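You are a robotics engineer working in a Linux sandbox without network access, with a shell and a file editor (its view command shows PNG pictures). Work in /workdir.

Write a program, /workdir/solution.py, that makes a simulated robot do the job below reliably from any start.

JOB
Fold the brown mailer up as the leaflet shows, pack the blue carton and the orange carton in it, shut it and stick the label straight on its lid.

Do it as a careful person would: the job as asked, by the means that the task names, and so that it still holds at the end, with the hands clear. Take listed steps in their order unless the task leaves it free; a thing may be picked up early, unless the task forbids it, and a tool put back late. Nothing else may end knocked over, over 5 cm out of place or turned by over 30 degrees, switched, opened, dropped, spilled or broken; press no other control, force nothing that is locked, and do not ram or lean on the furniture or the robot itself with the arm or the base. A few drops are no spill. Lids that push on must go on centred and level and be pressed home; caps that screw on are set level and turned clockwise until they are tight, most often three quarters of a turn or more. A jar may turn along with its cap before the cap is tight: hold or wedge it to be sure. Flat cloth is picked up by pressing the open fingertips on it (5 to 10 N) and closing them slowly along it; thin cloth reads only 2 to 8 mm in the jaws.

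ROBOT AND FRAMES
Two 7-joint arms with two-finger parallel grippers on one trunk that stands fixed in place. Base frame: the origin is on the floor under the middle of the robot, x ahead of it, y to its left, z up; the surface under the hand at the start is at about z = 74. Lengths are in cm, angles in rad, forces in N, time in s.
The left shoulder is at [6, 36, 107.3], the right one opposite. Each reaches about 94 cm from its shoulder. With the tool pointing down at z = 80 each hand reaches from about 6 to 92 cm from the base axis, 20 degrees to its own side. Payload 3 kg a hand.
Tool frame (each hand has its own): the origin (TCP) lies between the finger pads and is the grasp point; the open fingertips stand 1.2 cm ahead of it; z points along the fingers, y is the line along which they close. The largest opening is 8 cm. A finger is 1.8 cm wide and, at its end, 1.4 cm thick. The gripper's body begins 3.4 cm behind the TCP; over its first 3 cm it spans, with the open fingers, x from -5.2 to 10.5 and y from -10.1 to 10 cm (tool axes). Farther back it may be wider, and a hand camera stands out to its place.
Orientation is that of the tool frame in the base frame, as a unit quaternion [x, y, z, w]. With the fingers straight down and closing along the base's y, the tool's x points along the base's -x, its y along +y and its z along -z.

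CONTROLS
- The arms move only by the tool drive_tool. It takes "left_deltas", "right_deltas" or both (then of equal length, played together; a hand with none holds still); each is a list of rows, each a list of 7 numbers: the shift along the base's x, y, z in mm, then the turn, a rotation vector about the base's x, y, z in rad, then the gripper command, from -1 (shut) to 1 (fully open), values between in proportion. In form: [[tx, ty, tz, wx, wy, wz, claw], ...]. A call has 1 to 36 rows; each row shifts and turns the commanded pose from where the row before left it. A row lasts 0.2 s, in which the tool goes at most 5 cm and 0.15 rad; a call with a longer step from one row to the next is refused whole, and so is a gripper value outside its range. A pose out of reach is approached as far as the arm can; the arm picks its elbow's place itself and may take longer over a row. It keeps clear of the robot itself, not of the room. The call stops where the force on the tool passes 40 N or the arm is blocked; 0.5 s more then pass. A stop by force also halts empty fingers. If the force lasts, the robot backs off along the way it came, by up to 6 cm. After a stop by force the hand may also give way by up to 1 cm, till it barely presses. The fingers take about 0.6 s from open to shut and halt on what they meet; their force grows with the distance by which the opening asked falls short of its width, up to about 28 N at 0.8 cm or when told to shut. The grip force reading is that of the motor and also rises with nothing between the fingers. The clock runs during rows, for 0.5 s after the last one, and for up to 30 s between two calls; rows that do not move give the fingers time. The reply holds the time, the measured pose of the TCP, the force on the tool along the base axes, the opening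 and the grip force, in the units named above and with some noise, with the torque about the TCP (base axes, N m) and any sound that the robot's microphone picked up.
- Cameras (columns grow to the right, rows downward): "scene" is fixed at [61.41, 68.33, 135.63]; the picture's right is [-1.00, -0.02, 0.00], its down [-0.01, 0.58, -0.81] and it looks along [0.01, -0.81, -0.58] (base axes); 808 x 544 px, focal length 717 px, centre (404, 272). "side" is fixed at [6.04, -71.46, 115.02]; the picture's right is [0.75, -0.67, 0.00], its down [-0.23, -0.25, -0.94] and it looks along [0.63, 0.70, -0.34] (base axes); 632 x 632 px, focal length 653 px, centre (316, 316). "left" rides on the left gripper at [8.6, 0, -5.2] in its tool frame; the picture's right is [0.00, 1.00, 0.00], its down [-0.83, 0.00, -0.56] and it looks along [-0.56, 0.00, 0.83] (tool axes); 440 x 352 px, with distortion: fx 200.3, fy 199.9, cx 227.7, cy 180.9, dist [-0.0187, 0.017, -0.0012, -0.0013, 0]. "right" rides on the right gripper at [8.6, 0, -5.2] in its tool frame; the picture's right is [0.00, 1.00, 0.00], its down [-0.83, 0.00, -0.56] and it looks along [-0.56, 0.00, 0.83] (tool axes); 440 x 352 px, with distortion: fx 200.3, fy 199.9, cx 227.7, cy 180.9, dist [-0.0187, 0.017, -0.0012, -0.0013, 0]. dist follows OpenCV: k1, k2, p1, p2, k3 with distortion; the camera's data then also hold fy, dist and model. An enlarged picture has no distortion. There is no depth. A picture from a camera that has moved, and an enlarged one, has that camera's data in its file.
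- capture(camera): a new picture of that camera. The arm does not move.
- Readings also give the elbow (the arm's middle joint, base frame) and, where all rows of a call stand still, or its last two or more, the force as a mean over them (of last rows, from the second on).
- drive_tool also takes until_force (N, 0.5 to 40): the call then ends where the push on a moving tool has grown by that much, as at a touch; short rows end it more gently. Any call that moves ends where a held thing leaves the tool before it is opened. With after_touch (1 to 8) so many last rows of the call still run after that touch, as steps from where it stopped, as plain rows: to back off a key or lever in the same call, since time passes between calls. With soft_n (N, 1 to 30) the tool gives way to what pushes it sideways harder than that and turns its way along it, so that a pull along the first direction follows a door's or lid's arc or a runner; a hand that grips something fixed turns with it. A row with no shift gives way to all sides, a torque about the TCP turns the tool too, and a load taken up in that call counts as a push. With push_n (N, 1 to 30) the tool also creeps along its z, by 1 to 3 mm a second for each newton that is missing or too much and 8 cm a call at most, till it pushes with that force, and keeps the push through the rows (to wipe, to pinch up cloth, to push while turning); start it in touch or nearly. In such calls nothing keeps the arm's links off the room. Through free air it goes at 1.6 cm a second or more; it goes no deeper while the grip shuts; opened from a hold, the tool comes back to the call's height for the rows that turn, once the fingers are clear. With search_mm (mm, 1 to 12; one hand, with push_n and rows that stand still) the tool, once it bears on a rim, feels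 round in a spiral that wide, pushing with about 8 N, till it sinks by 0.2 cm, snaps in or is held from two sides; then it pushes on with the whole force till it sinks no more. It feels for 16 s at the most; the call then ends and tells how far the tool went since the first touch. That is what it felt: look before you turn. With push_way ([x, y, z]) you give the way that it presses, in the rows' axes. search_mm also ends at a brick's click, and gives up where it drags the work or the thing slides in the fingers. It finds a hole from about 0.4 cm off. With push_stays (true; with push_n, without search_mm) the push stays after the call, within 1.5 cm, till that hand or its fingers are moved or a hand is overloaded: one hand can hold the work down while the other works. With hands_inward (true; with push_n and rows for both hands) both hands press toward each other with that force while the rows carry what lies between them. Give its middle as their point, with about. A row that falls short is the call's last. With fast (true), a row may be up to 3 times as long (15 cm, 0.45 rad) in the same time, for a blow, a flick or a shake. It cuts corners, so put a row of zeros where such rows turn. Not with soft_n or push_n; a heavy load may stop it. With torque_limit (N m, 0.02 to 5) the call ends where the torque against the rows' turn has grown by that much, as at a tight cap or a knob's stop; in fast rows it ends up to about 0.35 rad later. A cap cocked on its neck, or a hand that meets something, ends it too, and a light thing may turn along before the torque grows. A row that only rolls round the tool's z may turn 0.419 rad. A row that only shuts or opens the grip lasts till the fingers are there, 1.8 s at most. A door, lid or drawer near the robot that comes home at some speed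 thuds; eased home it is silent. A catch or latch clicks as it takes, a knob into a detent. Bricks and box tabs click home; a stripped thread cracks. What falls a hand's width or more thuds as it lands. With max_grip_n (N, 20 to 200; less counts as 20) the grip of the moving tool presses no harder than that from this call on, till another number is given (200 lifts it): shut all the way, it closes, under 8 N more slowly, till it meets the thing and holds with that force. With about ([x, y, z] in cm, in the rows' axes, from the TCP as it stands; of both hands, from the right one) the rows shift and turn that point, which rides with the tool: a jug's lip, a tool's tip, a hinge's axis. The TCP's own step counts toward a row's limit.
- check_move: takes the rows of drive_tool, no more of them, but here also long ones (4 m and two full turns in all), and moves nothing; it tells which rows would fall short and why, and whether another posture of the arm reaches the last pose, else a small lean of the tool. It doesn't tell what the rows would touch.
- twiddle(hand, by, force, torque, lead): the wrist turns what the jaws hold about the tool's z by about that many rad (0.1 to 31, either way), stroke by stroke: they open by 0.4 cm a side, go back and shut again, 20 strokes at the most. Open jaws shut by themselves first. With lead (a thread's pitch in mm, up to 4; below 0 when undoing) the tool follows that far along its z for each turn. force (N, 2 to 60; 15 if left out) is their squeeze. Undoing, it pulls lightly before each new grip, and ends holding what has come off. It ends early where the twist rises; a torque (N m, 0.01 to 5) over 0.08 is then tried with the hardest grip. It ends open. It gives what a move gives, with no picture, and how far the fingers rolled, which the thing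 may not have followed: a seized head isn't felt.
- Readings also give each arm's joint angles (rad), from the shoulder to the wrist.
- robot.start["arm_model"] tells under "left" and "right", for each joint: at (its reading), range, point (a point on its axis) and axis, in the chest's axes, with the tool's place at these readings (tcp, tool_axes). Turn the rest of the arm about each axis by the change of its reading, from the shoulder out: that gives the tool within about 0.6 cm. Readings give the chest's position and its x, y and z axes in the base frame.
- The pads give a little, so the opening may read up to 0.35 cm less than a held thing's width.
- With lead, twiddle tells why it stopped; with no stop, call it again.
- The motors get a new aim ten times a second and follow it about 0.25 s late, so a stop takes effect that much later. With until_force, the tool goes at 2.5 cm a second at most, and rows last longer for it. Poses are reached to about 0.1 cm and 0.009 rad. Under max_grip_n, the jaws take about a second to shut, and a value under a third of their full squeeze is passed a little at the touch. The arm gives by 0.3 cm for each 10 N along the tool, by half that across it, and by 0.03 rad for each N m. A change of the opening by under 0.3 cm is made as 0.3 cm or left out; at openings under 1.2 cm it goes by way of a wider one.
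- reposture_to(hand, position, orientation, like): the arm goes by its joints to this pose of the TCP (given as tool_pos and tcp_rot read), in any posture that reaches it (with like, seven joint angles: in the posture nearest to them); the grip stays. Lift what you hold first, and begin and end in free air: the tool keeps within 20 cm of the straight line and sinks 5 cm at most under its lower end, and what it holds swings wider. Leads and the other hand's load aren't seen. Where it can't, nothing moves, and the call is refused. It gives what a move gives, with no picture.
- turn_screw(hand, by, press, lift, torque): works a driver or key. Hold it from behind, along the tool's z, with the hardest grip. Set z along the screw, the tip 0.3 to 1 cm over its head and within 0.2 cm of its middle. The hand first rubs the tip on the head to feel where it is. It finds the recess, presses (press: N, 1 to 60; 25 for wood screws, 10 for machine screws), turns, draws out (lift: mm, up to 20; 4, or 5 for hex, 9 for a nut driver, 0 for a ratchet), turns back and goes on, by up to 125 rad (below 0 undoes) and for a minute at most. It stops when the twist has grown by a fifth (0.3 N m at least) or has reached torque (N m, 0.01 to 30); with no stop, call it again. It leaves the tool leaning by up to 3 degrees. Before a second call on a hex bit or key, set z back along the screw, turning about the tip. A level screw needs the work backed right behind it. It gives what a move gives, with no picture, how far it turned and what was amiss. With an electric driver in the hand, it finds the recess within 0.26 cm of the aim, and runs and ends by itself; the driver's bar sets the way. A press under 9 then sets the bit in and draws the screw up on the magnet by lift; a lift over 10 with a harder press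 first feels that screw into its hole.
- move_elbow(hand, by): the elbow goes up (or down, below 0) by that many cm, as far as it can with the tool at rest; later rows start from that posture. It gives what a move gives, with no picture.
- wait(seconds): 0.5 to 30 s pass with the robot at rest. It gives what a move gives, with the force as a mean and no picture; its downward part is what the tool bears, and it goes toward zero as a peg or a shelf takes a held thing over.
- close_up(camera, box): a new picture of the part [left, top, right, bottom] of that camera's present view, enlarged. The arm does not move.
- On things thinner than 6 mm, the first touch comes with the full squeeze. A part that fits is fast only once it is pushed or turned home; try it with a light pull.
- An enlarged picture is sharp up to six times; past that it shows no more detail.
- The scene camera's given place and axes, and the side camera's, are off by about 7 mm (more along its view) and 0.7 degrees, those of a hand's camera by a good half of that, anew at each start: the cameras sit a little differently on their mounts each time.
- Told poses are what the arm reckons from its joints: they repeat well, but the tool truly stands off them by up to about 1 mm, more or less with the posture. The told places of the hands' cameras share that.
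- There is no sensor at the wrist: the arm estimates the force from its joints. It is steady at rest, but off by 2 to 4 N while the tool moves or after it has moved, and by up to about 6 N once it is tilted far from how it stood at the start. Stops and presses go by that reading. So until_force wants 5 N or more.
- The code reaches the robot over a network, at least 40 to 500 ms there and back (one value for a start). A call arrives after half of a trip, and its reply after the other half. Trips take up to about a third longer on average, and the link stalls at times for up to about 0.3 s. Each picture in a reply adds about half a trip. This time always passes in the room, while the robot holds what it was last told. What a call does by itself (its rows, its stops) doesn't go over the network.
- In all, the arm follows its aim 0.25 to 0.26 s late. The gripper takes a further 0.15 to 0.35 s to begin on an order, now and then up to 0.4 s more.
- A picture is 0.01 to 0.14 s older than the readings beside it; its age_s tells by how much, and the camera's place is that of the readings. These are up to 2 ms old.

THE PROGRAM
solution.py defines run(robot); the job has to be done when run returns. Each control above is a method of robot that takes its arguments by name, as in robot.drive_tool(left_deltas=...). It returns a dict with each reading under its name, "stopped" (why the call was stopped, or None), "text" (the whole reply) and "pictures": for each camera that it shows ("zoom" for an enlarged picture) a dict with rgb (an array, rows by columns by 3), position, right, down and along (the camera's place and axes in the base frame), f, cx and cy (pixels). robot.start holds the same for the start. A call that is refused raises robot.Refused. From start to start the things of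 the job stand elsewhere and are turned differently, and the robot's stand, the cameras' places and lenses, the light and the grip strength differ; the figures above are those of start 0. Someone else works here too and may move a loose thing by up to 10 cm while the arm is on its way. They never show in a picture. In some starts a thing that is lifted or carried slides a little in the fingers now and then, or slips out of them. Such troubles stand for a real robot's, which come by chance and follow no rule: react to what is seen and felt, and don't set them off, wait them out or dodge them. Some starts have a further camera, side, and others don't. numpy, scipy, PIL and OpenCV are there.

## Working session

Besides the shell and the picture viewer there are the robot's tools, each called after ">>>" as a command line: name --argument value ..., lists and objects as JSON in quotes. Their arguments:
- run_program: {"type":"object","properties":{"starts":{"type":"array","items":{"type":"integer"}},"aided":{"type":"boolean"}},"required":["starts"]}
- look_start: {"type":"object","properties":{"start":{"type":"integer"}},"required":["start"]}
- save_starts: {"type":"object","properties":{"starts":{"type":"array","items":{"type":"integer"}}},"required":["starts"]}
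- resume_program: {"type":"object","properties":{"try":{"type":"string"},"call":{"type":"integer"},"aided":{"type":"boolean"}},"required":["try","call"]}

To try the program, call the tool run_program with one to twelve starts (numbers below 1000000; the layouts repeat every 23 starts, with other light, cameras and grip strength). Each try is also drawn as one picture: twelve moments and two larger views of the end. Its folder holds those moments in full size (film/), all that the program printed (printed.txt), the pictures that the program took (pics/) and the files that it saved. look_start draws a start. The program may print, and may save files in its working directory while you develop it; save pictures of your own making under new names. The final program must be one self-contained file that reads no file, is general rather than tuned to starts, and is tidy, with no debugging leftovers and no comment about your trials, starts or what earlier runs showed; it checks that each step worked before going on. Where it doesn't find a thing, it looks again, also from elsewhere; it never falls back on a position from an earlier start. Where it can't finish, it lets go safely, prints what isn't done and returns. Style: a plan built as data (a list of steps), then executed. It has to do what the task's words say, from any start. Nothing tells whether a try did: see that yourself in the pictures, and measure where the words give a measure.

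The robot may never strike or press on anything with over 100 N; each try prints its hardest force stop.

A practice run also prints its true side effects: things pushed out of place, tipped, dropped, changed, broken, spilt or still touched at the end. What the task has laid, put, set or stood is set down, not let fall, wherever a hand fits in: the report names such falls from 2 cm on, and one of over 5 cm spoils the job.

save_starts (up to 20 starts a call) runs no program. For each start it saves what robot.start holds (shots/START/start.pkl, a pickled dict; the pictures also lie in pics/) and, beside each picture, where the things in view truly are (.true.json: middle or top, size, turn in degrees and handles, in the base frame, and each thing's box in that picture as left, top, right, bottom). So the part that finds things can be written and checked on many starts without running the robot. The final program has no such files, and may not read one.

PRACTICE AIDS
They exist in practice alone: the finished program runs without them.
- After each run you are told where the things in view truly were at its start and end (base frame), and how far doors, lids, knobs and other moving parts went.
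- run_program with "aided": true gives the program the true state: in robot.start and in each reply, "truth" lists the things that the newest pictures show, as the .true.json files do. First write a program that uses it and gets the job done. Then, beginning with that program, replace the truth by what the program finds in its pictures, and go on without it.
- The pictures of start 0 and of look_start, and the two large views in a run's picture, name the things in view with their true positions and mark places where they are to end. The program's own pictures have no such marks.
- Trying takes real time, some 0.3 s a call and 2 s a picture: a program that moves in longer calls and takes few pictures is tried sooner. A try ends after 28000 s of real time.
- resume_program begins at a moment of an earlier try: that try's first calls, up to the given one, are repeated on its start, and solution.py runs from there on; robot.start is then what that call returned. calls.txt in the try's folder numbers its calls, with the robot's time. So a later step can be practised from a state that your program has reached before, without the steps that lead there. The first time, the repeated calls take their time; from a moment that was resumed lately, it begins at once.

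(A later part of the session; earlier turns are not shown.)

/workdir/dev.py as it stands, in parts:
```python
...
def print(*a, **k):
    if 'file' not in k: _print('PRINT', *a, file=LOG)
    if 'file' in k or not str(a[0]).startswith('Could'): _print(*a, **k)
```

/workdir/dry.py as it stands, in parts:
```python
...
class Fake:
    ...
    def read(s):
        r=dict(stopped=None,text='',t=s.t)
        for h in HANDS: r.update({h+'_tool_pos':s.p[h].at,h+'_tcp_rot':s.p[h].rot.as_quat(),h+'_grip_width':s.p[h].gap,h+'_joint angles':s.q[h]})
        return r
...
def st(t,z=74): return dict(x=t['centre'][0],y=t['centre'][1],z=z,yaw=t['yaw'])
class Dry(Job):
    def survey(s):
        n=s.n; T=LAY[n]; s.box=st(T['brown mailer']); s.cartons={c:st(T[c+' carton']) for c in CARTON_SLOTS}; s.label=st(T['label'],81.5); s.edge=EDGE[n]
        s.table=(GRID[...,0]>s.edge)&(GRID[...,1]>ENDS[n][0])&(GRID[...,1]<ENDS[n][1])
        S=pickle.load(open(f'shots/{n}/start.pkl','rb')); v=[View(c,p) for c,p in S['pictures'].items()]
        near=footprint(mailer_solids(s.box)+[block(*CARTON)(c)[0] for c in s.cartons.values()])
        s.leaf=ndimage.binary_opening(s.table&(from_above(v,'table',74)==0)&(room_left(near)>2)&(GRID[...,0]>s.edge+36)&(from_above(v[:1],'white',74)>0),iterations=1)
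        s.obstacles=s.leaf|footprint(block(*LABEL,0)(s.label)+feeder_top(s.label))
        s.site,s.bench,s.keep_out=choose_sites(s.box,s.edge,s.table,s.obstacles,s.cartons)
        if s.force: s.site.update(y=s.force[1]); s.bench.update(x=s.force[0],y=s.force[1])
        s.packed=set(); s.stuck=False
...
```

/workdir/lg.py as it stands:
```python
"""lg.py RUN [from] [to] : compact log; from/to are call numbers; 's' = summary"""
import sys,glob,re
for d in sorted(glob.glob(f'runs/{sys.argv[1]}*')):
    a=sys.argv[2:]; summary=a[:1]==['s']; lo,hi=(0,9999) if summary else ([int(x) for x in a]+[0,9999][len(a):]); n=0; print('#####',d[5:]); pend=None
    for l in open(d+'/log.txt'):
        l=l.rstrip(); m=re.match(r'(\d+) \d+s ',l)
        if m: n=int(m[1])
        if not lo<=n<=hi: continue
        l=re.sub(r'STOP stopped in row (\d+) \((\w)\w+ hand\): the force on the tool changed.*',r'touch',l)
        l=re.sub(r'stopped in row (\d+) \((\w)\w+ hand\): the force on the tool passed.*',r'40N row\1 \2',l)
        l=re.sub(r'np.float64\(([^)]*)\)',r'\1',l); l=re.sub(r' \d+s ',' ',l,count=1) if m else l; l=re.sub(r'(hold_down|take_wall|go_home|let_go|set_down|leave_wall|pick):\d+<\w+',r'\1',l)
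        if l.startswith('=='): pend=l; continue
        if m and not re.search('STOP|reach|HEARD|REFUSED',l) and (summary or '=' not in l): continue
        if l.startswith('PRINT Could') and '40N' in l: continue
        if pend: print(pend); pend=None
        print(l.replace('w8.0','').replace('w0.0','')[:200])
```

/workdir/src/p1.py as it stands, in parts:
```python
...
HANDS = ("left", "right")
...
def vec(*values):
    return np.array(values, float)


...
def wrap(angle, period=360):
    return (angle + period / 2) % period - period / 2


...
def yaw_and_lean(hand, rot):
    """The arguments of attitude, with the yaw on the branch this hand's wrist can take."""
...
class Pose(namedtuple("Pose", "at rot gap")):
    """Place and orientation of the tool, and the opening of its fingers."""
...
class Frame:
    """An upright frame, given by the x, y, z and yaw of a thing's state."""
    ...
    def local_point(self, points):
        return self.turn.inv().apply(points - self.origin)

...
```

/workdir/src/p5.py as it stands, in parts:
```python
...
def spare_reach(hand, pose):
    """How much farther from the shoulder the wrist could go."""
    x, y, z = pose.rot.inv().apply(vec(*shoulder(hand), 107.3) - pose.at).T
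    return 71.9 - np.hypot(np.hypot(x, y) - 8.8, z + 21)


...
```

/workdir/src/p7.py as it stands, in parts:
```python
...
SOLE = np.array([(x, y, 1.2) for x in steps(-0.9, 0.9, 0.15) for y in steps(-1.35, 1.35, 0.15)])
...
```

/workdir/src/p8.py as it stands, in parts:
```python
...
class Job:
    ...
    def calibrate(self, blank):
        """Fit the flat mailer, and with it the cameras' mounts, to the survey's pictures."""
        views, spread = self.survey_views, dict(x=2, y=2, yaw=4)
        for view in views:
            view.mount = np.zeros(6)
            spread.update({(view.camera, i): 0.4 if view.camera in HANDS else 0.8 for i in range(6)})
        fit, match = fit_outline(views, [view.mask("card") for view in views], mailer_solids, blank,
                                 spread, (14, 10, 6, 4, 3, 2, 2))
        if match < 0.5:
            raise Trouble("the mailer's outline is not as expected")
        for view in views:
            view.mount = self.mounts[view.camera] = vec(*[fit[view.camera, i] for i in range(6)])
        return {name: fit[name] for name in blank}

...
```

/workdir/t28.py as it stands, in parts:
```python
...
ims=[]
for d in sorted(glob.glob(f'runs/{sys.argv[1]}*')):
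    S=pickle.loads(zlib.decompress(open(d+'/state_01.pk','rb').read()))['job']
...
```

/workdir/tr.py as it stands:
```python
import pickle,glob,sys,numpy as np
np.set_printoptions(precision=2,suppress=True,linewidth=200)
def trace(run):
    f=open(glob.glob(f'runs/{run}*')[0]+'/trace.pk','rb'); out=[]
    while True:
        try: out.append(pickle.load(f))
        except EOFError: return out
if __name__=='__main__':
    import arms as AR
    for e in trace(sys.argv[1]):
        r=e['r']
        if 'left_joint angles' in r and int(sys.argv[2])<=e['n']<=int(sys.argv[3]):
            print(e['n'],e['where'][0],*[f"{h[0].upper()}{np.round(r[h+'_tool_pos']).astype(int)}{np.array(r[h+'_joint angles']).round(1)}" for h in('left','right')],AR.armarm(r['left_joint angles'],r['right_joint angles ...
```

```bash
cd /workdir && python3 lg.py 075 s | cut -c1-170 | grep -v "^LOOK.*err \[ *-\?0\.[0-4]* *-\?0\.[0-4]* *-\?[012]\. *\]" | head -230
```

```text
##### 075_start138
== 0 find the things (call 0)
SURVEY box [-0.05 -0.2  -0.15] [0.08 0.06 0.15] [ 0.01 -0.01 -0.57] label [-0.2 -0.1  5. ]
  edge 44.25 site {'x': 51.15, 'y': -8, 'z': 74.0, 'yaw': -90} bench 57
LOOK 11s err [-0.05 -0.2  -0.15]
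== 2 move the orange carton aside (call 14)
== 3 slide the mailer to the table's edge (call 31)
38 slide:1213 R[0,0,0]w1.0  STOP 40N row4 r
LOOK 55s err [-3.05 -4.9  38.  ]
LOOK 75s err [-0.35  0.    3.  ]
67 slide:1213 L[-1,2,-1]w1.0  STOP 40N row4 l
LOOK 91s err [-0.25  0.    2.  ]
== 4 fold the front wall up (call 77)
== 5 raise the back wall (call 92)
== 6 fold the back wall up (call 111)
LOOK 208s err [0.7 0.2 5. ] Lbe=-18 Rbe=-18 Rw=4
== 7 draw the mailer to the bench (call 132)
== 8 fold the right ears in (call 145)
== 9 fold the left ears in (call 163)
== 10 fold and lock the left side (call 182)
199 press_side:1384<lock_side:1366 L[-2,0,3]w0.9 bw=87 Lfe=90 Lbe=90 Lo=90 Lt=81 Li=100 M=(57.5,-7.8,0.2,-89) HEARD click, click
== 11 fold and lock the right side (call 210)
227 press_side:1384<lock_side:1366 R[1,3,5]w0.9 Lo=90 Rfe=90 Rbe=90 Ro=90 Rt=81 Ri=99 M=(57.3,-7.9,0.2,-89) HEARD click, click
== 12 pack the blue carton (call 238)
== 13 pack the orange carton (call 257)
== 14 fold the left wing (call 275)
== 15 fold the right wing (call 290)
== 17 fold the tuck flap (call 305)
LOOK 563s err [-1.5  0.   0. ] l=34 tf=-12
LOOK 585s err [-7.5 -0.3 -1. ] l=45 tf=-5 Rw=87
LOOK 607s err [-9.2 -0.7 -2. ] l=46 tf=-5
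GAVE UP fold the tuck flap every try has failed
PRINT GAVE UP fold the tuck flap every try has failed
##### 075_start143
== 0 find the things (call 0)
SURVEY box [-0.13  0.05  0.2 ] [-0.07 -0.17 -0.63] [-0.2  -0.01  0.1 ] label [ 0.1  0.4 -3. ]
  edge 44.25 site {'x': 51.15, 'y': -24, 'z': 74.0, 'yaw': -90} bench 58.5
LOOK 13s err [-0.13  0.05  0.2 ]
== 1 move the blue carton aside (call 14)
== 2 move the orange carton aside (call 30)
== 3 slide the mailer to the table's edge (call 47)
LOOK 73s err [-0.95  0.    3.  ]
LOOK 88s err [-0.75  0.    3.  ]
LOOK 103s err [-0.55  0.    3.  ]
LOOK 119s err [-0.45 -0.1   3.  ]
106 slide:1213 R[-1,0,2]  STOP 40N row4 r
LOOK 135s err [-0.35 -0.1   3.  ]
LOOK 152s err [-0.25 -0.1   3.  ]
LOOK 167s err [-0.25  0.    2.  ]
== 4 fold the front wall up (call 141)
== 5 raise the back wall (call 156)
== 6 fold the back wall up (call 175)
LOOK 286s err [0.8 0.  4. ] Lbe=-18 Rbe=-18 Rw=4
== 7 draw the mailer to the bench (call 196)
== 8 fold the right ears in (call 209)
== 9 fold the left ears in (call 227)
== 10 fold and lock the left side (call 245)
262 press_side:1384<lock_side:1366 L[0,-2,5]w0.9 bw=88 Lfe=90 Lo=90 Lt=81 Li=100 M=(58.6,-24.0,0.2,-90) HEARD click, click
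== 11 fold and lock the right side (call 274)
291 press_side:1384<lock_side:1366 R[-1,0,5]w0.9 Lo=90 Rfe=90 Rbe=90 Rt=81 Ri=100 M=(58.7,-24.2,0.2,-90) HEARD click, click
== 12 pack the blue carton (call 302)
== 13 pack the orange carton (call 321)
== 14 fold the left wing (call 340)
== 15 fold the right wing (call 355)
== 16 draw the mailer to the middle (call 370)
== 17 fold the tuck flap (call 382)
LOOK 662s err [-1.4  0.   0. ] l=33 tf=-13
LOOK 684s err [-7.9 -0.1  0. ] l=49 tf=-6 Lw=87 Rw=87
LOOK 708s err [-9.8  0.  -4. ] l=46 tf=-7
GAVE UP fold the tuck flap every try has failed
PRINT GAVE UP fold the tuck flap every try has failed
##### 075_start144
== 0 find the things (call 0)
SURVEY box [ 0.18 -0.05 -0.04] [ 0.08 -0.27 -0.73] [ 0.07 -0.23 -0.58] label [0.2 0.2 2. ]
  edge 49.25 site {'x': 56.15, 'y': -8, 'z': 74.0, 'yaw': -90} bench 58.5
LOOK 13s err [ 0.18 -0.05 -0.04]
== 1 move the blue carton aside (call 14)
== 2 move the orange carton aside (call 30)
== 3 slide the mailer to the table's edge (call 46)
51 slide:1213 L[-1,2,1]  STOP 40N row4 l
LOOK 74s err [-1.05 -0.3   1.  ]
LOOK 89s err [-0.55 -0.1   2.  ]
== 4 fold the front wall up (call 74)
== 5 raise the back wall (call 90)
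== 6 fold the back wall up (call 109)
LOOK 210s err [0.9 0.1 5. ] Lbe=-16 Rbe=-16
== 7 draw the mailer to the bench (call 130)
== 8 fold the right ears in (call 143)
== 9 fold the left ears in (call 161)
== 10 fold and lock the left side (call 180)
197 press_side:1384<lock_side:1366 L[0,-1,9]w0.9 Lt=81 Li=100 M=(59.0,-8.0,0.2,-89) HEARD click, click
== 11 fold and lock the right side (call 208)
225 press_side:1384<lock_side:1366 R[0,2,7]w0.9 Lbe=90 Rt=84 Ri=97 HEARD click, click
== 12 pack the blue carton (call 236)
== 13 pack the orange carton (call 255)
== 14 fold the left wing (call 274)
== 15 fold the right wing (call 304)
== 17 fold the tuck flap (call 319)
326 fold_tuck:1415 L[-2,-3,2] l=16 tf=14 M=(59.3,-8.0,0.8,-89,t7) B=(61.1,-3.8,1.8,-89,t7) O=(61.2,-10.5,1.8,92,t7) STOP 40N row12 l
LOOK 597s err [-0.6  0.   0. ] l=12 tf=11
LOOK 617s err [-3.  0.  0.] l=28 tf=11
LOOK 638s err [-4.5 -0.2 -1. ] l=35 tf=12
GAVE UP fold the tuck flap every try has failed
PRINT GAVE UP fold the tuck flap every try has failed
##### 075_start147
== 0 find the things (call 0)
SURVEY box [ 0.07 -0.09 -0.52] [-0.02 -0.16 -0.38] [ 0.1  -0.1  -0.21] label [-0.1  0.2  1. ]
  edge 44.25 site {'x': 51.15, 'y': -24, 'z': 74.0, 'yaw': -90} bench 57
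LOOK 12s err [ 0.07 -0.09 -0.52]
== 1 move the blue carton aside (call 14)
== 2 move the orange carton aside (call 30)
== 3 slide the mailer to the table's edge (call 47)
LOOK 75s err [-1.62 -0.93 -5.52]
LOOK 98s err [-0.47  0.05 -2.  ]
LOOK 115s err [-0.35 -0.1  -3.  ]
LOOK 131s err [-0.35  0.   -3.  ]
107 slide:1213 R[-1,-1,0]  STOP 40N row4 r
LOOK 148s err [-0.35 -0.1  -2.  ]
== 4 fold the front wall up (call 115)
122 fold_front:1230 L[-2,0,1] fw=131 Lfe=-1 Rfe=-1 M=(52.0,-23.8,0.1,-89) STOP 40N row15 r
LOOK 175s err [-0.6 -0.1  1. ] fw=72
== 5 raise the back wall (call 149)
== 6 fold the back wall up (call 168)
LOOK 296s err [0.6 0.  4. ] Lbe=-21 Rbe=-21
== 7 draw the mailer to the bench (call 189)
== 8 fold the right ears in (call 201)
== 9 fold the left ears in (call 219)
== 10 fold and lock the left side (call 237)
254 press_side:1384<lock_side:1366 L[1,-3,3]w0.9 bw=87 Lfe=90 Lo=90 Lt=82 Li=99 HEARD click, click
== 11 fold and lock the right side (call 266)
283 press_side:1384<lock_side:1366 R[0,1,5]w0.9 Rfe=90 Rbe=90 Ro=90 Rt=83 Ri=97 M=(57.3,-24.1,0.2,-90) HEARD click, click
== 12 pack the blue carton (call 294)
== 13 pack the orange carton (call 313)
== 14 fold the left wing (call 331)
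== 15 fold the right wing (call 346)
== 16 draw the mailer to the middle (call 361)
== 17 fold the tuck flap (call 373)
LOOK 681s err [-1.3  0.   0. ] l=33 tf=-13
LOOK 704s err [-7.7 -0.1  0. ] l=46 tf=-6 Lw=87 Rw=87
LOOK 728s err [-9.8 -0.2 -3. ] l=46 tf=-7
GAVE UP fold the tuck flap every try has failed
PRINT GAVE UP fold the tuck flap every try has failed
##### 075_start151
== 0 find the things (call 0)
SURVEY box [0.08 0.12 0.56] [ 0.05 -0.12 -1.59] [ 0.1   0.32 -0.54] label [-0.5  0.1 -1. ]
  edge 44.25 site {'x': 51.15, 'y': -12, 'z': 74.0, 'yaw': -90} bench 58.5
LOOK 11s err [0.08 0.12 0.56]
== 1 move the blue carton aside (call 14)
PRINT Could not move the blue carton aside this time: the carton is not in the fingers.
== 2 move the orange carton aside (call 45)
== 3 slide the mailer to the table's edge (call 61)
LOOK 88s err [-0.56 -0.1   3.  ]
LOOK 112s err [-0.75 -4.8  12.  ]
LOOK 129s err [-0.25  0.    3.  ]
106 slide:1213 L[-2,1,0]w0.9  STOP 40N row5 l
LOOK 144s err [-0.25  0.    2.  ]
== 4 fold the front wall up (call 116)
== 5 raise the back wall (call 131)
== 6 fold the back wall up (call 151)
LOOK 266s err [ 1.5 -0.3  4. ] Lbe=-14 Rbe=-14
== 7 draw the mailer to the bench (call 172)
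== 8 fold the right ears in (call 185)
== 9 fold the left ears in (call 203)
== 10 fold and lock the left side (call 222)
239 press_side:1384<lock_side:1366 L[-1,-2,6]w0.9 bw=87 Lt=81 Li=100 M=(58.9,-12.1,0.2,-89) HEARD click, click
== 11 fold and lock the right side (call 250)
266 press_side:1383<lock_side:1366 R[-1,1,3]w2.3 Rfe=89 Rbe=89 Ro=89 Rt=90 Ri=73 M=(58.8,-12.3,0.1,-89) STOP stopped in row 3 (right hand): the held thing left the tool; 
268 press_side:1384<lock_side:1366 R[-1,-1,0]w0.9 fw=89 Lfe=90 Lbe=90 Rfe=90 Rbe=90 Ro=90 Rt=80 Ri=100 M=(58.8,-12.2,0.2,-89) HEARD click, click
== 12 pack the blue carton (call 279)
== 13 pack the orange carton (call 298)
== 14 fold the left wing (call 317)
== 15 fold the right wing (call 332)
== 17 fold the tuck flap (call 347)
354 fold_tuck:1415 L[2,-3,4] l=24 tf=0 Lw=84 Rw=83 M=(60.1,-12.2,0.8,-89,t7) B=(62.0,-8.3,1.8,91,t7) O=(62.1,-14.7,1.8,91,t7) STOP 40N row11 l
LOOK 628s err [-1.3  0.   0. ] l=20 tf=-0
LOOK 649s err [-6.6  0.  -2. ] l=28 tf=0
LOOK 672s err [-5.6 -0.1 -1. ] l=32 tf=1
GAVE UP fold the tuck flap every try has failed
PRINT GAVE UP fold the tuck flap every try has failed
##### 075_start153
== 0 find the things (call 0)
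SURVEY box [ 0.03 -0.02  0.31] [-0.27  0.01  0.52] [-0.01 -0.07  1.  ] label [0.1 0.2 2. ]
  edge 39.25 site {'x': 46.15, 'y': -4, 'z': 74.0, 'yaw': -90} bench 57
LOOK 11s err [ 0.03 -0.02  0.31]
== 1 move the blue carton aside (call 14)
22 park:1168 R[0,2,0]w3.5 B=(48.5,-26.2,1.1,82) STOP stopped in row 4 (right hand): the held thing left the tool; the commanded pose is now the measured one
PRINT Could not move the blue carton aside this time: the carton is not in the fingers.
PRINT Could not move the blue carton aside this time: the carton is not in the fingers.
== 2 move the orange carton aside (call 61)
== 3 slide the mailer to the table's edge (call 78)
83 slide:1213 L[-1,-1,0]w1.0  STOP 40N row4 l
LOOK 113s err [1.26 1.22 9.16]
101 slide:1213 R[-1,3,0]w1.0  STOP 40N row4 r
LOOK 130s err [ 0.15 -0.1   2.  ]
== 4 fold the front wall up (call 110)
== 5 raise the back wall (call 126)
== 6 fold the back wall up (call 164)
LOOK 297s err [ 9.3 -5.5 28. ] bw=33 Lfe=-13 Lbe=6 Lo=4 Lw=9
187 crease_back:1260 L[0,-1,0] R[1,3,-1]  right hand out of reach, approached as far as the arm can: row 2 (row 2: joint 4, 7 at its end (1 is at the shoulder); short by 
PRINT Could not fold the back wall up this time: a pose is out of reach.
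191 let_go:1043 R[-1,4,-2]  right hand out of reach, approached as far as the arm can: row 1 (row 1: joint 4, 7 at its end (1 is at the shoulder); short by 1.5 cm and 0.0
192 go_home:1115 L[0,0,0] R[-2,4,-1]  right hand out of reach, approached as far as the arm can: row 1 (row 1: joint 4, 7 at its end (1 is at the shoulder); short by 1.1 
196 let_go:1026 R[0,2,-2]  right hand out of reach, approached as far as the arm can: row 1 (row 1: joint 4, 7 at its end (1 is at the shoulder); short by 1.1 cm and 0.0 
204 crease_back:1260 L[-1,1,1] R[-3,3,-2]  right hand out of reach, approached as far as the arm can: row 2 (row 2: joint 4, 7 at its end (1 is at the shoulder); short by
PRINT Could not fold the back wall up this time: a pose is out of reach.
208 let_go:1043 R[-1,1,-2]  right hand out of reach, approached as far as the arm can: row 1 (row 1: joint 4, 7 at its end (1 is at the shoulder); short by 1.5 cm and 0.0
209 go_home:1115 L[1,0,0] R[-2,2,-2]  right hand out of reach, approached as far as the arm can: row 1 (row 1: joint 4, 7 at its end (1 is at the shoulder); short by 1.2 
213 let_go:1026 R[-2,3,-1]  right hand out of reach, approached as far as the arm can: row 1 (row 1: joint 4, 7 at its end (1 is at the shoulder); short by 1.4 cm and 0.0
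GAVE UP fold the back wall up every try has failed
PRINT GAVE UP fold the back wall up every try has failed
##### 075_start155
== 0 find the things (call 0)
SURVEY box [ 0.21  0.08 -0.22] [ 0.09 -0.17  0.44] [ 0.01 -0.11 -0.72] label [ 0.1  0.  -2. ]
  edge 49.25 site {'x': 56.15, 'y': 6, 'z': 74.0, 'yaw': -90} bench 58.5
LOOK 12s err [ 0.21  0.08 -0.22]
== 2 move the orange carton aside (call 14)
== 3 slide the mailer to the table's edge (call 30)
LOOK 45s err [-2.4  -1.67  2.  ]
44 slide:1213 L[0,0,0]  left hand out of reach, approached as far as the arm can: row 2 (row 2: the arm is stretched; short by 0.4 cm and 0.0 rad)
LOOK 56s err [-4.6  -3.01  0.  ]
54 slide:1213 L[0,1,0]  left hand out of reach, approached as far as the arm can: row 1 (row 1: the arm is stretched; short by 0.4 cm and 0.0 rad)
LOOK 68s err [-4.6  -3.01  0.  ]
63 slide:1210 L[1,1,1]  left hand out of reach, approached as far as the arm can: row 4 (row 4: the arm is stretched; short by 1.1 cm and 0.0 rad)
PRINT Could not slide the mailer to the table's edge this time: a pose is out of reach.
73 slide:1213 L[3,2,4]  left hand out of reach, approached as far as the arm can: row 5 (row 5: the arm is stretched; short by 0.4 cm and 0.0 rad)
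LOOK 90s err [-0.4  -1.01  3.  ]
LOOK 111s err [-4.55 -4.3  41.  ]
LOOK 132s err [-0.75  0.1   3.  ]
LOOK 147s err [-0.55  0.    3.  ]
GAVE UP slide the mailer to the table's edge every try has failed
```

```bash
cd /workdir && python3 lg.py 075_start138 305 320 | cut -c1-190; python3 lg.py 075_start144 319 330 | cut -c1-190; python3 lg.py 075_start153 126 180 | cut -c1-190; cat t26.py
```

```text
##### 075_start138
309 fold_tuck:1411 L[0,2,-1]w0.3 l=-2 M=(57.3,-7.9,0.1,-88) O=(57.5,-10.5,1.4,92)
310 fold_tuck:1412 L[0,2,2]w0.3 bw=90 l=9 tf=26 M=(58.9,-7.8,0.2,-88) B=(58.6,-3.7,1.4,93) O=(58.9,-10.4,1.4,93)
311 fold_tuck:1413 L[0,3,0] bw=91 l=2 tf=10 M=(58.9,-7.8,0.1,-88)
312 fold_tuck:1415 L[2,2,4] l=82 tf=-28 Lw=88 Rw=88 M=(60.7,-7.7,4.1,-88,t47) B=(62.7,-3.5,3.6,92,t47) O=(63.0,-10.2,3.6,92,t47)
313 fold_tuck:1416 L[2,1,1] bw=90 l=34 tf=-12 Lw=85 Rw=84 M=(58.8,-7.8,0.1,-88) B=(60.5,-3.6,1.4,92) O=(60.8,-10.3,1.4,92)
LOOK 563s err [-1.5  0.   0. ] l=34 tf=-12
##### 075_start144
324 fold_tuck:1412 L[-2,1,7]w0.3 bw=90 l=6 tf=31 M=(59.2,-8.0,0.2,-89) B=(59.5,-3.8,1.4,-89) O=(59.8,-10.5,1.4,92)
325 fold_tuck:1413 L[-1,-1,0] l=1 tf=12 M=(59.3,-8.0,0.1,-89) B=(59.6,-3.8,1.4,-89) O=(59.9,-10.5,1.4,92)
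326 fold_tuck:1415 L[-2,-3,2] l=16 tf=14 M=(59.3,-8.0,0.8,-89,t7) B=(61.1,-3.8,1.8,-89,t7) O=(61.2,-10.5,1.8,92,t7) STOP 40N row12 l
329 let_go:1042 L[-2,-2,3] O=(61.2,-10.4,1.8,92,t7)
330 let_go:1043 L[-1,0,0] l=12 tf=11 M=(59.2,-8.0,0.1,-89) B=(60.9,-3.8,1.4,-89) O=(61.0,-10.4,1.4,92)
##### 075_start153
131 raise_back:1241 L[0,0,0]w0.3 R[-1,2,-2] fw=79 bw=1 Lt=1 M=(46.3,-1.8,3.4,-92,t8)
132 raise_back:1243 R[-2,3,-4] l=1 M=(46.3,-1.9,3.4,-92,t8)
133 raise_back:1245 L[-2,6,17]w0.3 fw=73 bw=0 l=0 Rfe=-11 Rw=1 M=(46.3,-3.9,0.2,-92)
135 raise_back:1247 L[-2,0,0] Ro=1
137 raise_back:1249 L[0,-2,1] M=(46.3,-3.9,0.1,-92) touch
139 raise_back:1252 L[-3,3,17] R[0,4,-2] Rt=1 M=(46.3,-4.0,0.1,-92)
141 raise_back:1254 L[0,-1,-1] M=(46.3,-4.0,0.2,-92)
LOOK 209s err [-0.1  0.2 -1. ] fw=73 bw=0 Rfe=-11
149 take_wall:1240 L[-1,0,0]w0.3 M=(46.3,-3.9,0.2,-92)
150 raise_back:1241 L[-1,-1,-1]w0.3 R[-1,4,-2] fw=68 Lo=3 Lt=2 Li=1 M=(46.2,-3.2,5.6,-92,t18)
151 raise_back:1243 R[-1,3,-4] M=(46.2,-3.3,5.5,-92,t18)
152 raise_back:1245 L[-1,-1,2]w0.3 fw=74 Lfe=-10 Lo=1 Lt=1 Rfe=-10 Rw=2 M=(46.0,-4.0,1.5,-92,t14)
153 raise_back:1246 L[-1,0,1]w3.0 M=(46.0,-4.0,1.7,-92,t12)
154 raise_back:1247 L[0,-1,1] M=(45.9,-3.8,1.6,-92,t12)
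155 raise_back:1248 L[-1,-1,-1] M=(45.9,-3.7,1.6,-92,t12)
156 raise_back:1249 L[0,-1,2] bw=5 l=4 Rw=7 M=(46.0,-3.7,1.0,-91,t9) touch
157 raise_back:1250 L[1,3,15] bw=14 l=7 Rw=19 M=(46.1,-3.7,0.1,-91)
158 raise_back:1252 L[1,2,15] R[0,5,-2] bw=84 l=8 Rw=13
159 raise_back:1253 L[1,3,16] R[-1,3,-2] bw=39 l=1 Rw=7
160 raise_back:1254 L[0,0,0] M=(46.0,-3.7,0.1,-91)
LOOK 251s err [ 0.3 -0.3 -1. ] bw=39 Lfe=-10 Rw=7
== 6 fold the back wall up (call 164)
168 land:1053<hold_down:1048 L[0,0,2] Lo=0 Lt=0 Li=0 M=(46.0,-3.7,0.2,-91) touch
170 crease_back:1264 L[-3,1,16] R[0,4,1] Rbe=0 Ro=0 Rw=13
171 crease_back:1265 L[0,2,-1] Rw=7 M=(41.8,-2.2,0.1,-113)
172 crease_back:1267 L[1,0,1] bw=55 l=2 Lo=2 Rbe=-1 Rw=13 M=(38.1,2.0,7.7,-123,t49)
173 crease_back:1268 L[0,0,3] bw=40 Lbe=2 Lo=3 Lw=1 Rbe=-8 Rw=10 M=(38.0,2.6,8.1,-122,t46) touch
174 crease_back:1269 L[3,5,24] R[-4,0,-7] bw=9 l=4 Lbe=23 Lo=21 Lw=23 Rbe=-10 Rw=17 M=(36.5,2.6,5.2,-121,t27)
175 crease_back:1270 L[0,0,2] l=1 Lbe=15 Lo=17 Lw=10 Rbe=-4 Rw=9 M=(36.6,2.3,4.5,-121,t23)
176 crease_back:1272 L[0,0,1] bw=27 Lfe=-13 Lbe=3 Lo=5 Lt=1 Li=1 Lw=9 Rbe=-1 Ro=-1 Rw=7 M=(37.5,1.7,-0.3,-115,t15)
177 land:1052<crease_back:1273 L[0,1,1] bw=31 Lbe=8 M=(36.8,1.7,0.3,-118,t4)
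178 land:1053<crease_back:1273 L[0,1,2] bw=32 Lo=3 M=(36.7,1.8,0.6,-119,t3) touch
180 crease_back:1274 L[-1,2,11] R[0,5,-3] bw=36 Lo=1 M=(36.7,1.8,0.3,-119,t1)
from tr import *
for e in trace(sys.argv[1]):
    r=e['r']
    if 'left_tool_pos' in r and int(sys.argv[2])<=e['n']<=int(sys.argv[3]):
        k=e['kw']; n=len(k.get('left_deltas') or k.get('right_deltas') or [])
        print(e['n'],e['where'][0],n,*[f"{h[0].upper()}{np.array(r[h+'_tool_pos'])}{np.round(r[h+'_ft_force']).astype(int)}"+(f"dz{sum(x[2] for x in k[h+'_deltas'])/10:.2f}" if h+'_deltas' in k else '') for h in('left','right')],(r['stopped'] or '')[8:150])
```

```bash
cd /workdir && python3 t26.py 075_start153 164 173 | cut -c1-200; python3 t26.py 075_start138 111 120 | cut -c1-200;  python3 lg.py 075_start138 111 132 | cut -c1-190; ls runs/075_start153/film; awk '$1>=160 && $1<=172' runs/075_start153/log.txt | cut -c1-150
```

```text
165 crease_back:1260 26 L[46.34 13.   80.81][0 0 1]dz-13.20 R[ 57.98 -22.72  80.81][-2  4  0]dz-13.02 
167 land:1052 3 L[46.34 13.   76.36][0 1 2]dz-4.40 R[ 57.94 -22.7   80.8 ][-2  4 -1] 
168 land:1053 5 L[46.36 13.04 75.75][0 0 2]dz-1.20 R[ 57.95 -22.7   80.79][-2  3 -1] in row 4 (left hand): the force on the tool changed by as much as was asked; the commanded pose now lies on the row
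169 land:1054 5 L[46.36 13.03 75.71][-3  1 16]dz0.00 R[ 57.93 -22.7   80.81][-2  3 -1] 
170 crease_back:1264 19 L[46.37 13.02 75.71][-3  1 16] R[ 41.38 -13.72  82.21][0 4 1]dz1.40 
171 crease_back:1265 3 L[46.35 13.   77.67][ 0  2 -1]dz2.50 R[ 41.4  -13.68  82.18][ 0  4 -2] 
172 crease_back:1267 10 L[49.96  0.29 79.25][1 0 1]dz1.50 R[ 41.33 -13.75  82.13][-3  4 -2] 
173 crease_back:1268 9 L[50.02  0.34 78.1 ][0 0 3]dz-2.50 R[ 41.35 -13.77  82.09][-3  3 -3] in row 6 (left hand): the force on the tool changed by as much as was asked; the commanded pose now lies on 
112 crease_back:1260 26 L[51.95  9.1  80.82][-1  1  0]dz-13.22 R[ 63.09 -26.93  80.97][ 0  0 -2]dz-13.07 
114 land:1052 3 L[51.9   9.08 76.35][1 1 0]dz-4.40 R[ 63.08 -26.93  80.99][-1 -1 -1] 
115 land:1053 5 L[51.9   9.1  75.81][0 3 2]dz-1.20 R[ 63.09 -26.93  80.98][-1 -1 -1] in row 5 (left hand): the force on the tool changed by as much as was asked; the commanded pose now lies on the row
116 land:1054 5 L[51.9   9.1  75.77][-4  4 16]dz0.00 R[ 63.06 -26.93  81.  ][-1 -1 -1] 
117 crease_back:1264 19 L[51.92  9.09 75.77][-4  4 16] R[ 46.7  -17.64  82.39][ 1 -1  0]dz1.39 
118 crease_back:1265 3 L[51.88  9.09 77.66][ 0  1 -2]dz2.50 R[ 46.73 -17.63  82.4 ][ 0 -1  1] 
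119 crease_back:1267 10 L[55.28 -3.7  79.16][ 2  0 -1]dz1.51 R[ 46.73 -17.66  82.39][ 1 -1 -1] 
120 crease_back:1268 9 L[55.4  -3.78 78.56][1 0 1]dz-2.50 R[ 46.72 -17.62  82.38][ 1 -1 -2] in row 5 (left hand): the force on the tool changed by as much as was asked; the commanded pose now lies on 
##### 075_start138
115 land:1053<hold_down:1048 L[0,3,2] Lo=0 Lt=0 Li=0 M=(51.3,-7.6,0.2,-92) touch
117 crease_back:1264 L[-4,4,16] R[1,-1,0] Rw=11
118 crease_back:1265 L[0,1,-2] Rw=10 M=(51.3,-7.7,0.1,-92)
119 crease_back:1267 L[2,0,-1] bw=131 l=4 M=(51.2,-7.8,0.1,-95)
120 crease_back:1268 L[1,0,1] bw=132 l=1 Rw=8 M=(51.0,-7.8,0.1,-95) touch
121 crease_back:1269 L[-4,4,26] bw=153 Lbe=-44 Rbe=-44 Rw=6
122 crease_back:1270 L[-2,1,1] fw=85 bw=133 l=0 Lbe=-18 Rbe=-18 M=(50.9,-7.7,0.1,-95)
123 crease_back:1272 L[0,2,1] Rw=8 M=(50.7,-7.7,0.1,-97)
124 land:1052<crease_back:1273 L[-1,2,1] M=(50.7,-7.8,0.1,-97)
125 land:1053<crease_back:1273 L[0,3,1] M=(50.6,-7.8,0.2,-97) touch
127 crease_back:1274 L[-3,4,10] R[-1,0,-1] Rw=4
LOOK 208s err [0.7 0.2 5. ] Lbe=-18 Rbe=-18 Rw=4
00_0s.png
01_12s.png
02_43s.png
03_59s.png
04_88s.png
05_109s.png
06_138s.png
07_177s.png
08_233s.png
09_280s.png
10_342s.png
11_351s.png
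160 244s raise_back:1254 L[0,0,0]w8.0 M=(46.0,-3.7,0.1,-91)
161 251s go_home:1024<look:1115 L[0,0,1]w8.0 R[-1,3,-1]w8.0 
165 257s crease_back:1260 L[0,0,1]w8.0 R[-2,4,0]w8.0 
167 258s land:1052<hold_down:1048 L[0,1,2]w8.0 
168 260s land:1053<hold_down:1048 L[0,0,2]w8.0 Lo=0 Lt=0 Li=0 M=(46.0,-3.7,0.2,-91) STOP stopped in row 4 (left hand): the force on the tool changed b
169 261s land:1054<hold_down:1048 L[-3,1,16]w8.0 
170 266s crease_back:1264 L[-3,1,16]w8.0 R[0,4,1]w8.0 Rbe=0 Ro=0 Rw=13
171 267s crease_back:1265 L[0,2,-1]w8.0 Rw=7 M=(41.8,-2.2,0.1,-113)
172 269s crease_back:1267 L[1,0,1]w0.0 bw=55 l=2 Lo=2 Rbe=-1 Rw=13 M=(38.1,2.0,7.7,-123,t49)
```

```bash
cd /workdir && python3 t26.py 075_start155 30 37 | cut -c1-170;  python3 t26.py 075_start155 42 44 | cut -c1-170; python3 lg.py 075_start155 30 120 | grep -v reach | cut -c1-120; python3 - <<'E'
from dry import *
from tr import trace
for run,ns in (('075_start155',(31,33,34,35,44,54,63,73)),('075_start138',(38,67)),('075_start143',(106,)),('075_start144',(51,)),('075_start153',(83,101))):
    for e in trace(run):
        if e['n'] in ns:
            for h in HANDS:
                if h+'_deltas' in e['kw']:
                    r=e['r']; p=Pose(vec(*r[h+'_tool_pos']),Rotation.from_quat(r[h+'_tcp_rot']),0)
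                    print(run[9:],e['n'],h[0],p.at,yaw_and_lean(h,p.rot),'spare %.1f'%spare_reach(h,p),'low %.2f'%(p.at+p.rot.apply(SOLE))[:,2].min(),np.array(r[h+'_joint angles']),r[h+'_grip_width'])
E
```

```text
31 slide:1208 11 L[83.73 12.6  84.61][1 0 0]dz-9.50 R[ 62.96 -18.25  94.09][-2  2  0] 
33 slide:1210 4 L[83.68 12.53 76.2 ][1 0 0]dz-8.30 R[ 62.98 -18.25  94.07][-1  1 -1] 
34 slide:1213 8 L[83.7  12.62 75.55][0 1 2]dz-2.20 R[ 62.97 -18.25  94.07][-1  1 -1] in row 4 (left hand): the force on the tool changed by as much as was asked; the comm
35 slide:1215 1 L[83.69 12.64 75.62][1 1 1]dz0.12 R[ 62.98 -18.25  94.07][-1  1 -1] 
36 slide:1218 6 L[78.84  9.46 75.77][-1  0  0]dz0.00 R[ 62.96 -18.26  94.08][-1  1 -1] 
37 go_home:1024 16 L[63.01 26.53 94.06][1 1 0]dz18.33 R[ 62.98 -21.31  94.04][-1  1 -2]dz-0.03 
43 slide:1210 4 L[81.93 11.18 75.88][1 0 0]dz-8.30 R[ 62.99 -21.32  94.02][ 1  1 -2] 
44 slide:1213 8 L[81.91 11.15 75.58][0 0 0]dz-2.20 R[ 62.99 -21.32  94.02][ 1  1 -2] 
##### 075_start155
36 slide:1218 L[-1,0,0] M=(64.8,9.6,0.1,-150)
37 go_home:1115 L[1,1,0] R[-1,1,-2] M=(64.8,9.6,0.2,-150)
LOOK 45s err [-2.4  -1.67  2.  ]
LOOK 56s err [-4.6  -3.01  0.  ]
LOOK 68s err [-4.6  -3.01  0.  ]
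LOOK 78s err [0. 0. 0.]
75 slide:1218 L[-4,4,9] M=(60.7,7.6,0.2,-153)
76 go_home:1115 L[0,-1,0] R[-2,3,-2] M=(60.6,7.6,0.2,-153)
LOOK 90s err [-0.4  -1.01  3.  ]
83 slide:1210 L[0,1,0] R[-2,1,1] Lbe=1
88 slide:1218 L[2,1,0] R[0,4,-1] M=(60.7,10.3,0.2,-131)
LOOK 111s err [-4.55 -4.3  41.  ]
101 slide:1218 L[1,0,0] R[-2,2,0] M=(56.9,5.9,0.2,-93)
LOOK 132s err [-0.75  0.1   3.  ]
116 slide:1218 L[1,0,0] R[-2,2,-1] M=(56.7,6.0,0.2,-93)
LOOK 147s err [-0.55  0.    3.  ]
GAVE UP slide the mailer to the table's edge every try has failed
PRINT GAVE UP slide the mailer to the table's edge every try has failed
155 31 l [83.73 12.6  84.61] [-149.79  -16.28   -0.11] spare 4.6 low 83.05 [ 0.25  1.    0.08  1.18 -0.23  0.7  -2.17] 0.0
155 33 l [83.68 12.53 76.2 ] [-149.79  -16.25   -0.22] spare 3.5 low 74.64 [ 0.26  1.18  0.07  1.08 -0.25  0.62 -2.15] 0.0
155 34 l [83.7  12.62 75.55] [-149.79  -16.25   -0.22] spare 3.4 low 73.99 [ 0.25  1.19  0.07  1.07 -0.25  0.62 -2.15] 0.0
155 35 l [83.69 12.64 75.62] [-149.79  -15.59   -0.04] spare 3.3 low 74.07 [ 0.25  1.19  0.08  1.06 -0.25  0.63 -2.16] 0.0
155 44 l [81.91 11.15 75.58] [-59.9    0.06   0.1 ] spare 0.0 low 74.38 [ 0.31  1.44  0.01  0.52 -0.01  1.18 -0.73] 0.0
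155 54 l [81.95 11.14 75.97] [-59.9    0.11   0.2 ] spare 0.0 low 74.76 [ 0.31  1.45  0.02  0.49 -0.02  1.2  -0.73] 0.0
155 63 l [82.05 11.19 76.95] [-59.9    0.31   0.08] spare 0.0 low 75.74 [ 0.3   1.46  0.04  0.45 -0.04  1.24 -0.72] 0.0
155 73 l [81.98 11.21 75.21] [-60.    -0.55   0.19] spare 0.1 low 73.99 [ 0.32  1.43 -0.01  0.56  0.01  1.15 -0.73] 0.0
138 38 r [ 48.25 -16.77  75.24] [30.02 -0.   -0.  ] spare 32.7 low 74.04 [ 0.18  0.48  0.18  2.45 -0.37  0.23  0.17] 0.99
138 67 l [45.01  8.19 75.25] [-0.34 -0.34 -0.23] spare 31.3 low 74.04 [ 0.46  0.49  0.11  2.41 -0.25  0.24  0.8 ] 0.99
143 106 r [ 58.23 -40.14  75.26] [-0.34  0.    0.23] spare 26.9 low 74.05 [-0.22  0.56  0.12  2.26 -0.21  0.33  0.08] 0.0
144 51 l [66.75  7.09 75.24] [29.91 -0.14  0.08] spare 12.4 low 74.04 [ 0.64  0.86 -0.21  1.66  0.26  0.65  0.81] 0.0
153 83 l [74.45 23.37 75.21] [-60.1    0.1   -0.06] spare 10.1 low 74.01 [ 0.25  0.91 -0.07  1.54  0.09  0.7  -0.92] 0.99
153 101 r [ 48.66 -22.05  75.23] [ 0.    0.11 -0.  ] spare 34.1 low 74.03 [ 0.13  0.45  0.13  2.51 -0.28  0.19  0.53] 0.99
```

```bash
cd /workdir && cat > t29.py <<'E'
"""slides: holds and outcome"""
from dry import *
from tr import trace
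import zlib
ld=lambda f:pickle.loads(zlib.decompress(open(f,'rb').read()))
for d in sorted(glob.glob(f'runs/{sys.argv[1]}*')):
    T=trace(d[5:]); looks=[(int(f[-6:-3]),f) for f in sorted(glob.glob(d+'/look_*.pk'))]; confs=[(int(f[-6:-3]),f) for f in sorted(glob.glob(d+'/conf_*.pk'))]
    for i,e in enumerate(T[:-1]):
        if e['where'][0].startswith('slide') and T[i+1]['where'][0].startswith('go_home') and 'left_tool_pos' in e['r']:
            L=ld(min(l for l in looks if l[0]>e['n'])[1]); C=ld(max(l for l in confs if l[0]<e['n'])[1]); ex=L['expected']; tr_=st(L['truth']['brown mailer']); b=C['expected']; s=''
            for h in HANDS:
                if h+'_deltas' in e['kw']:
                    r=e['r']; p=Pose(vec(*r[h+'_tool_pos']),Rotation.from_quat(r[h+'_tcp_rot']),0)
                    s+=f" {h[0]} nook{Frame(**ex).local_point(p.at)[:2].round(0)} att{yaw_and_lean(h,p.rot).round(0)} low {(p.at+p.rot.apply(SOLE))[:,2].min()-74:.2f}"
            print(d[14:],e['n'],f"turn {wrap(ex['yaw']-b['yaw']):.0f} shift {np.hypot(ex['x']-b['x'],ex['y']-b['y']):.1f} err {ex['x']-tr_['x']:.1f},{ex['y']-tr_['y']:.1f},{wrap(ex['yaw']-tr_['yaw']):.0f}",s.replace('. ',' ').replace('.]',']'))
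E
python3 t29.py 075
```

```text
Traceback (most recent call last):
  File "/workdir/t29.py", line 9, in <module>
    if e['where'][0].startswith('slide') and T[i+1]['where'][0].startswith('go_home') and 'left_tool_pos' in e['r']:
       ~~~~~~~~~~^^^
IndexError: list index out of range
```

```bash
cd /workdir && sed -i "s/if e\['where'\]\[0\].startswith('slide') and T\[i+1\]\['where'\]\[0\]/if (e['where']+[''])[0].startswith('slide') and (T[i+1]['where']+[''])[0]/" t29.py && python3 t29.py 075
```

```text
138 42 turn 67 shift 9.4 err -3.1,-4.9,38  l nook[-15  -6] att[ 30 -16  -0] low 0.14 r nook[16  8] att[30  0  0] low 0.16
138 56 turn 38 shift 5.8 err -0.4,0.0,3  l nook[-16  -7] att[-0 -0  0] low 0.14 r nook[16  7] att[ 0  0 -0] low 0.17
138 73 turn 3 shift 0.4 err -0.2,0.0,2  l nook[-16  -7] att[ 0 -0 -0] low 0.18 r nook[16  7] att[0 0 0] low 0.11
143 56 turn 0 shift 11.6 err -1.0,0.0,3  l nook[-16  -7] att[-0  0  0] low 0.17 r nook[16  7] att[ 0  0 -0] low 0.17
143 69 turn 3 shift 1.0 err -0.8,0.0,3  l nook[-16  -7] att[ 0 -0  0] low 0.15 r nook[16  7] att[ 0  0 -0] low 0.19
143 82 turn 3 shift 0.8 err -0.6,0.0,3  l nook[-16  -7] att[-0  0  0] low 0.17 r nook[16  7] att[-0 -0  0] low 0.13
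143 95 turn 3 shift 0.6 err -0.5,-0.1,3  l nook[-16  -7] att[-0  0  0] low 0.16 r nook[16  7] att[-0  0  0] low 0.12
143 110 turn 3 shift 0.5 err -0.4,-0.1,3  l nook[-16  -7] att[-0  0  0] low 0.17 r nook[16  7] att[ 0 -0  0] low 0.13
143 124 turn 3 shift 0.4 err -0.2,-0.1,3  l nook[-16  -7] att[-0  0 -0] low 0.21 r nook[16  7] att[ 0 -0 -0] low 0.15
143 137 turn 3 shift 0.3 err -0.2,0.0,2  l nook[-16  -7] att[ 0 -0  0] low 0.17 r nook[16  7] att[ 0 -0 -0] low 0.12
144 57 turn 33 shift 9.0 err -1.1,-0.3,1  l nook[-16  -8] att[30 -0 -0] low 0.14 r nook[16  7] att[0 0 0] low 0.15
144 70 turn 1 shift 1.1 err -0.6,-0.1,2  l nook[-16  -7] att[ 0 -0 -0] low 0.14 r nook[16  7] att[-0 -0  0] low 0.17
147 56 turn -32 shift 12.2 err -1.6,-0.9,-6  l nook[ 9 23] att[30  0 -0] low 0.17 r nook[-15  -8] att[ 0 -0 -0] low 0.10
147 69 turn -84 shift 9.0 err -0.5,0.0,-2  l nook[-9 23] att[30 -0 -0] low 0.15 r nook[16 -8] att[-0 -0 -0] low 0.15
147 83 turn -22 shift 2.4 err -0.4,-0.1,-3  l nook[-16   7] att[0 0 0] low 0.19 r nook[15 -7] att[0 0 0] low 0.20
147 96 turn -3 shift 0.4 err -0.4,0.0,-3  l nook[-16   7] att[ 0 -0 -0] low 0.12 r nook[16 -7] att[ 0  0 -0] low 0.14
147 111 turn -3 shift 0.4 err -0.4,-0.1,-2  l nook[-16   7] att[-0  0  0] low 0.11 r nook[16 -7] att[-0 -0  0] low 0.20
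151 70 turn 52 shift 9.0 err -0.6,-0.1,3  l nook[16 -8] att[30 -0 -0] low 0.05 r nook[-15   8] att[ 0  0 -0] low 0.17
151 83 turn 103 shift 10.1 err -0.8,-4.8,12  l nook[-15  -6] att[ 30 -16  -0] low 0.21 r nook[ 9 23] att[ 0 -0 -0] low 0.18
151 97 turn 12 shift 4.9 err -0.2,0.0,3  l nook[-16  -7] att[ 0 -0 -0] low 0.08 r nook[16  7] att[-0  0 -0] low 0.15
151 112 turn 3 shift 0.2 err -0.2,0.0,2  l nook[-16  -7] att[-0  0  0] low 0.10 r nook[16  7] att[-0  0 -0] low 0.20
153 89 turn 69 shift 21.4 err 1.3,1.2,9  l nook[-16  -8] att[-60   0  -0] low 0.16 r nook[15  7] att[ 30 -16   0] low 0.22
153 105 turn 13 shift 1.5 err 0.1,-0.1,2  l nook[-16  -7] att[ 0  0 -0] low 0.17 r nook[16  7] att[ 0  0 -0] low 0.16
155 36 turn 0 shift 5.5 err -2.4,-1.7,2  l nook[-15   7] att[-150  -16    0] low 0.22
155 46 turn 0 shift 5.5 err -4.6,-3.0,0  l nook[-16   7] att[-60  -0   0] low 0.50
155 56 turn 0 shift 5.5 err -4.6,-3.0,0  l nook[-16   7] att[-60  -0   0] low 0.89
155 75 turn 0 shift 5.5 err -0.4,-1.0,3  l nook[-15   7] att[-60  -0  -0] low 0.02
155 88 turn 63 shift 4.7 err -4.6,-4.3,41  l nook[-15  -6] att[ 30 -16   0] low 0.05 r nook[16  8] att[30  0 -0] low 0.15
155 101 turn 41 shift 6.3 err -0.8,0.1,3  l nook[-16  -7] att[ 0  0 -0] low 0.09 r nook[16  7] att[-0  0  0] low 0.14
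155 116 turn 3 shift 0.8 err -0.6,0.0,3  l nook[-16  -7] att[-0 -0 -0] low 0.14 r nook[16  7] att[0 0 0] low 0.13
157 68 turn -67 shift 15.0 err -1.1,-0.1,-3  l nook[-16   8] att[-30   0   0] low 0.15 r nook[16 -7] att[0 0 0] low 0.10
157 85 turn -3 shift 1.1 err -0.6,0.0,-2  l nook[-16   7] att[ 0  0 -0] low 0.17 r nook[16 -7] att[-0 -0 -0] low 0.18
```

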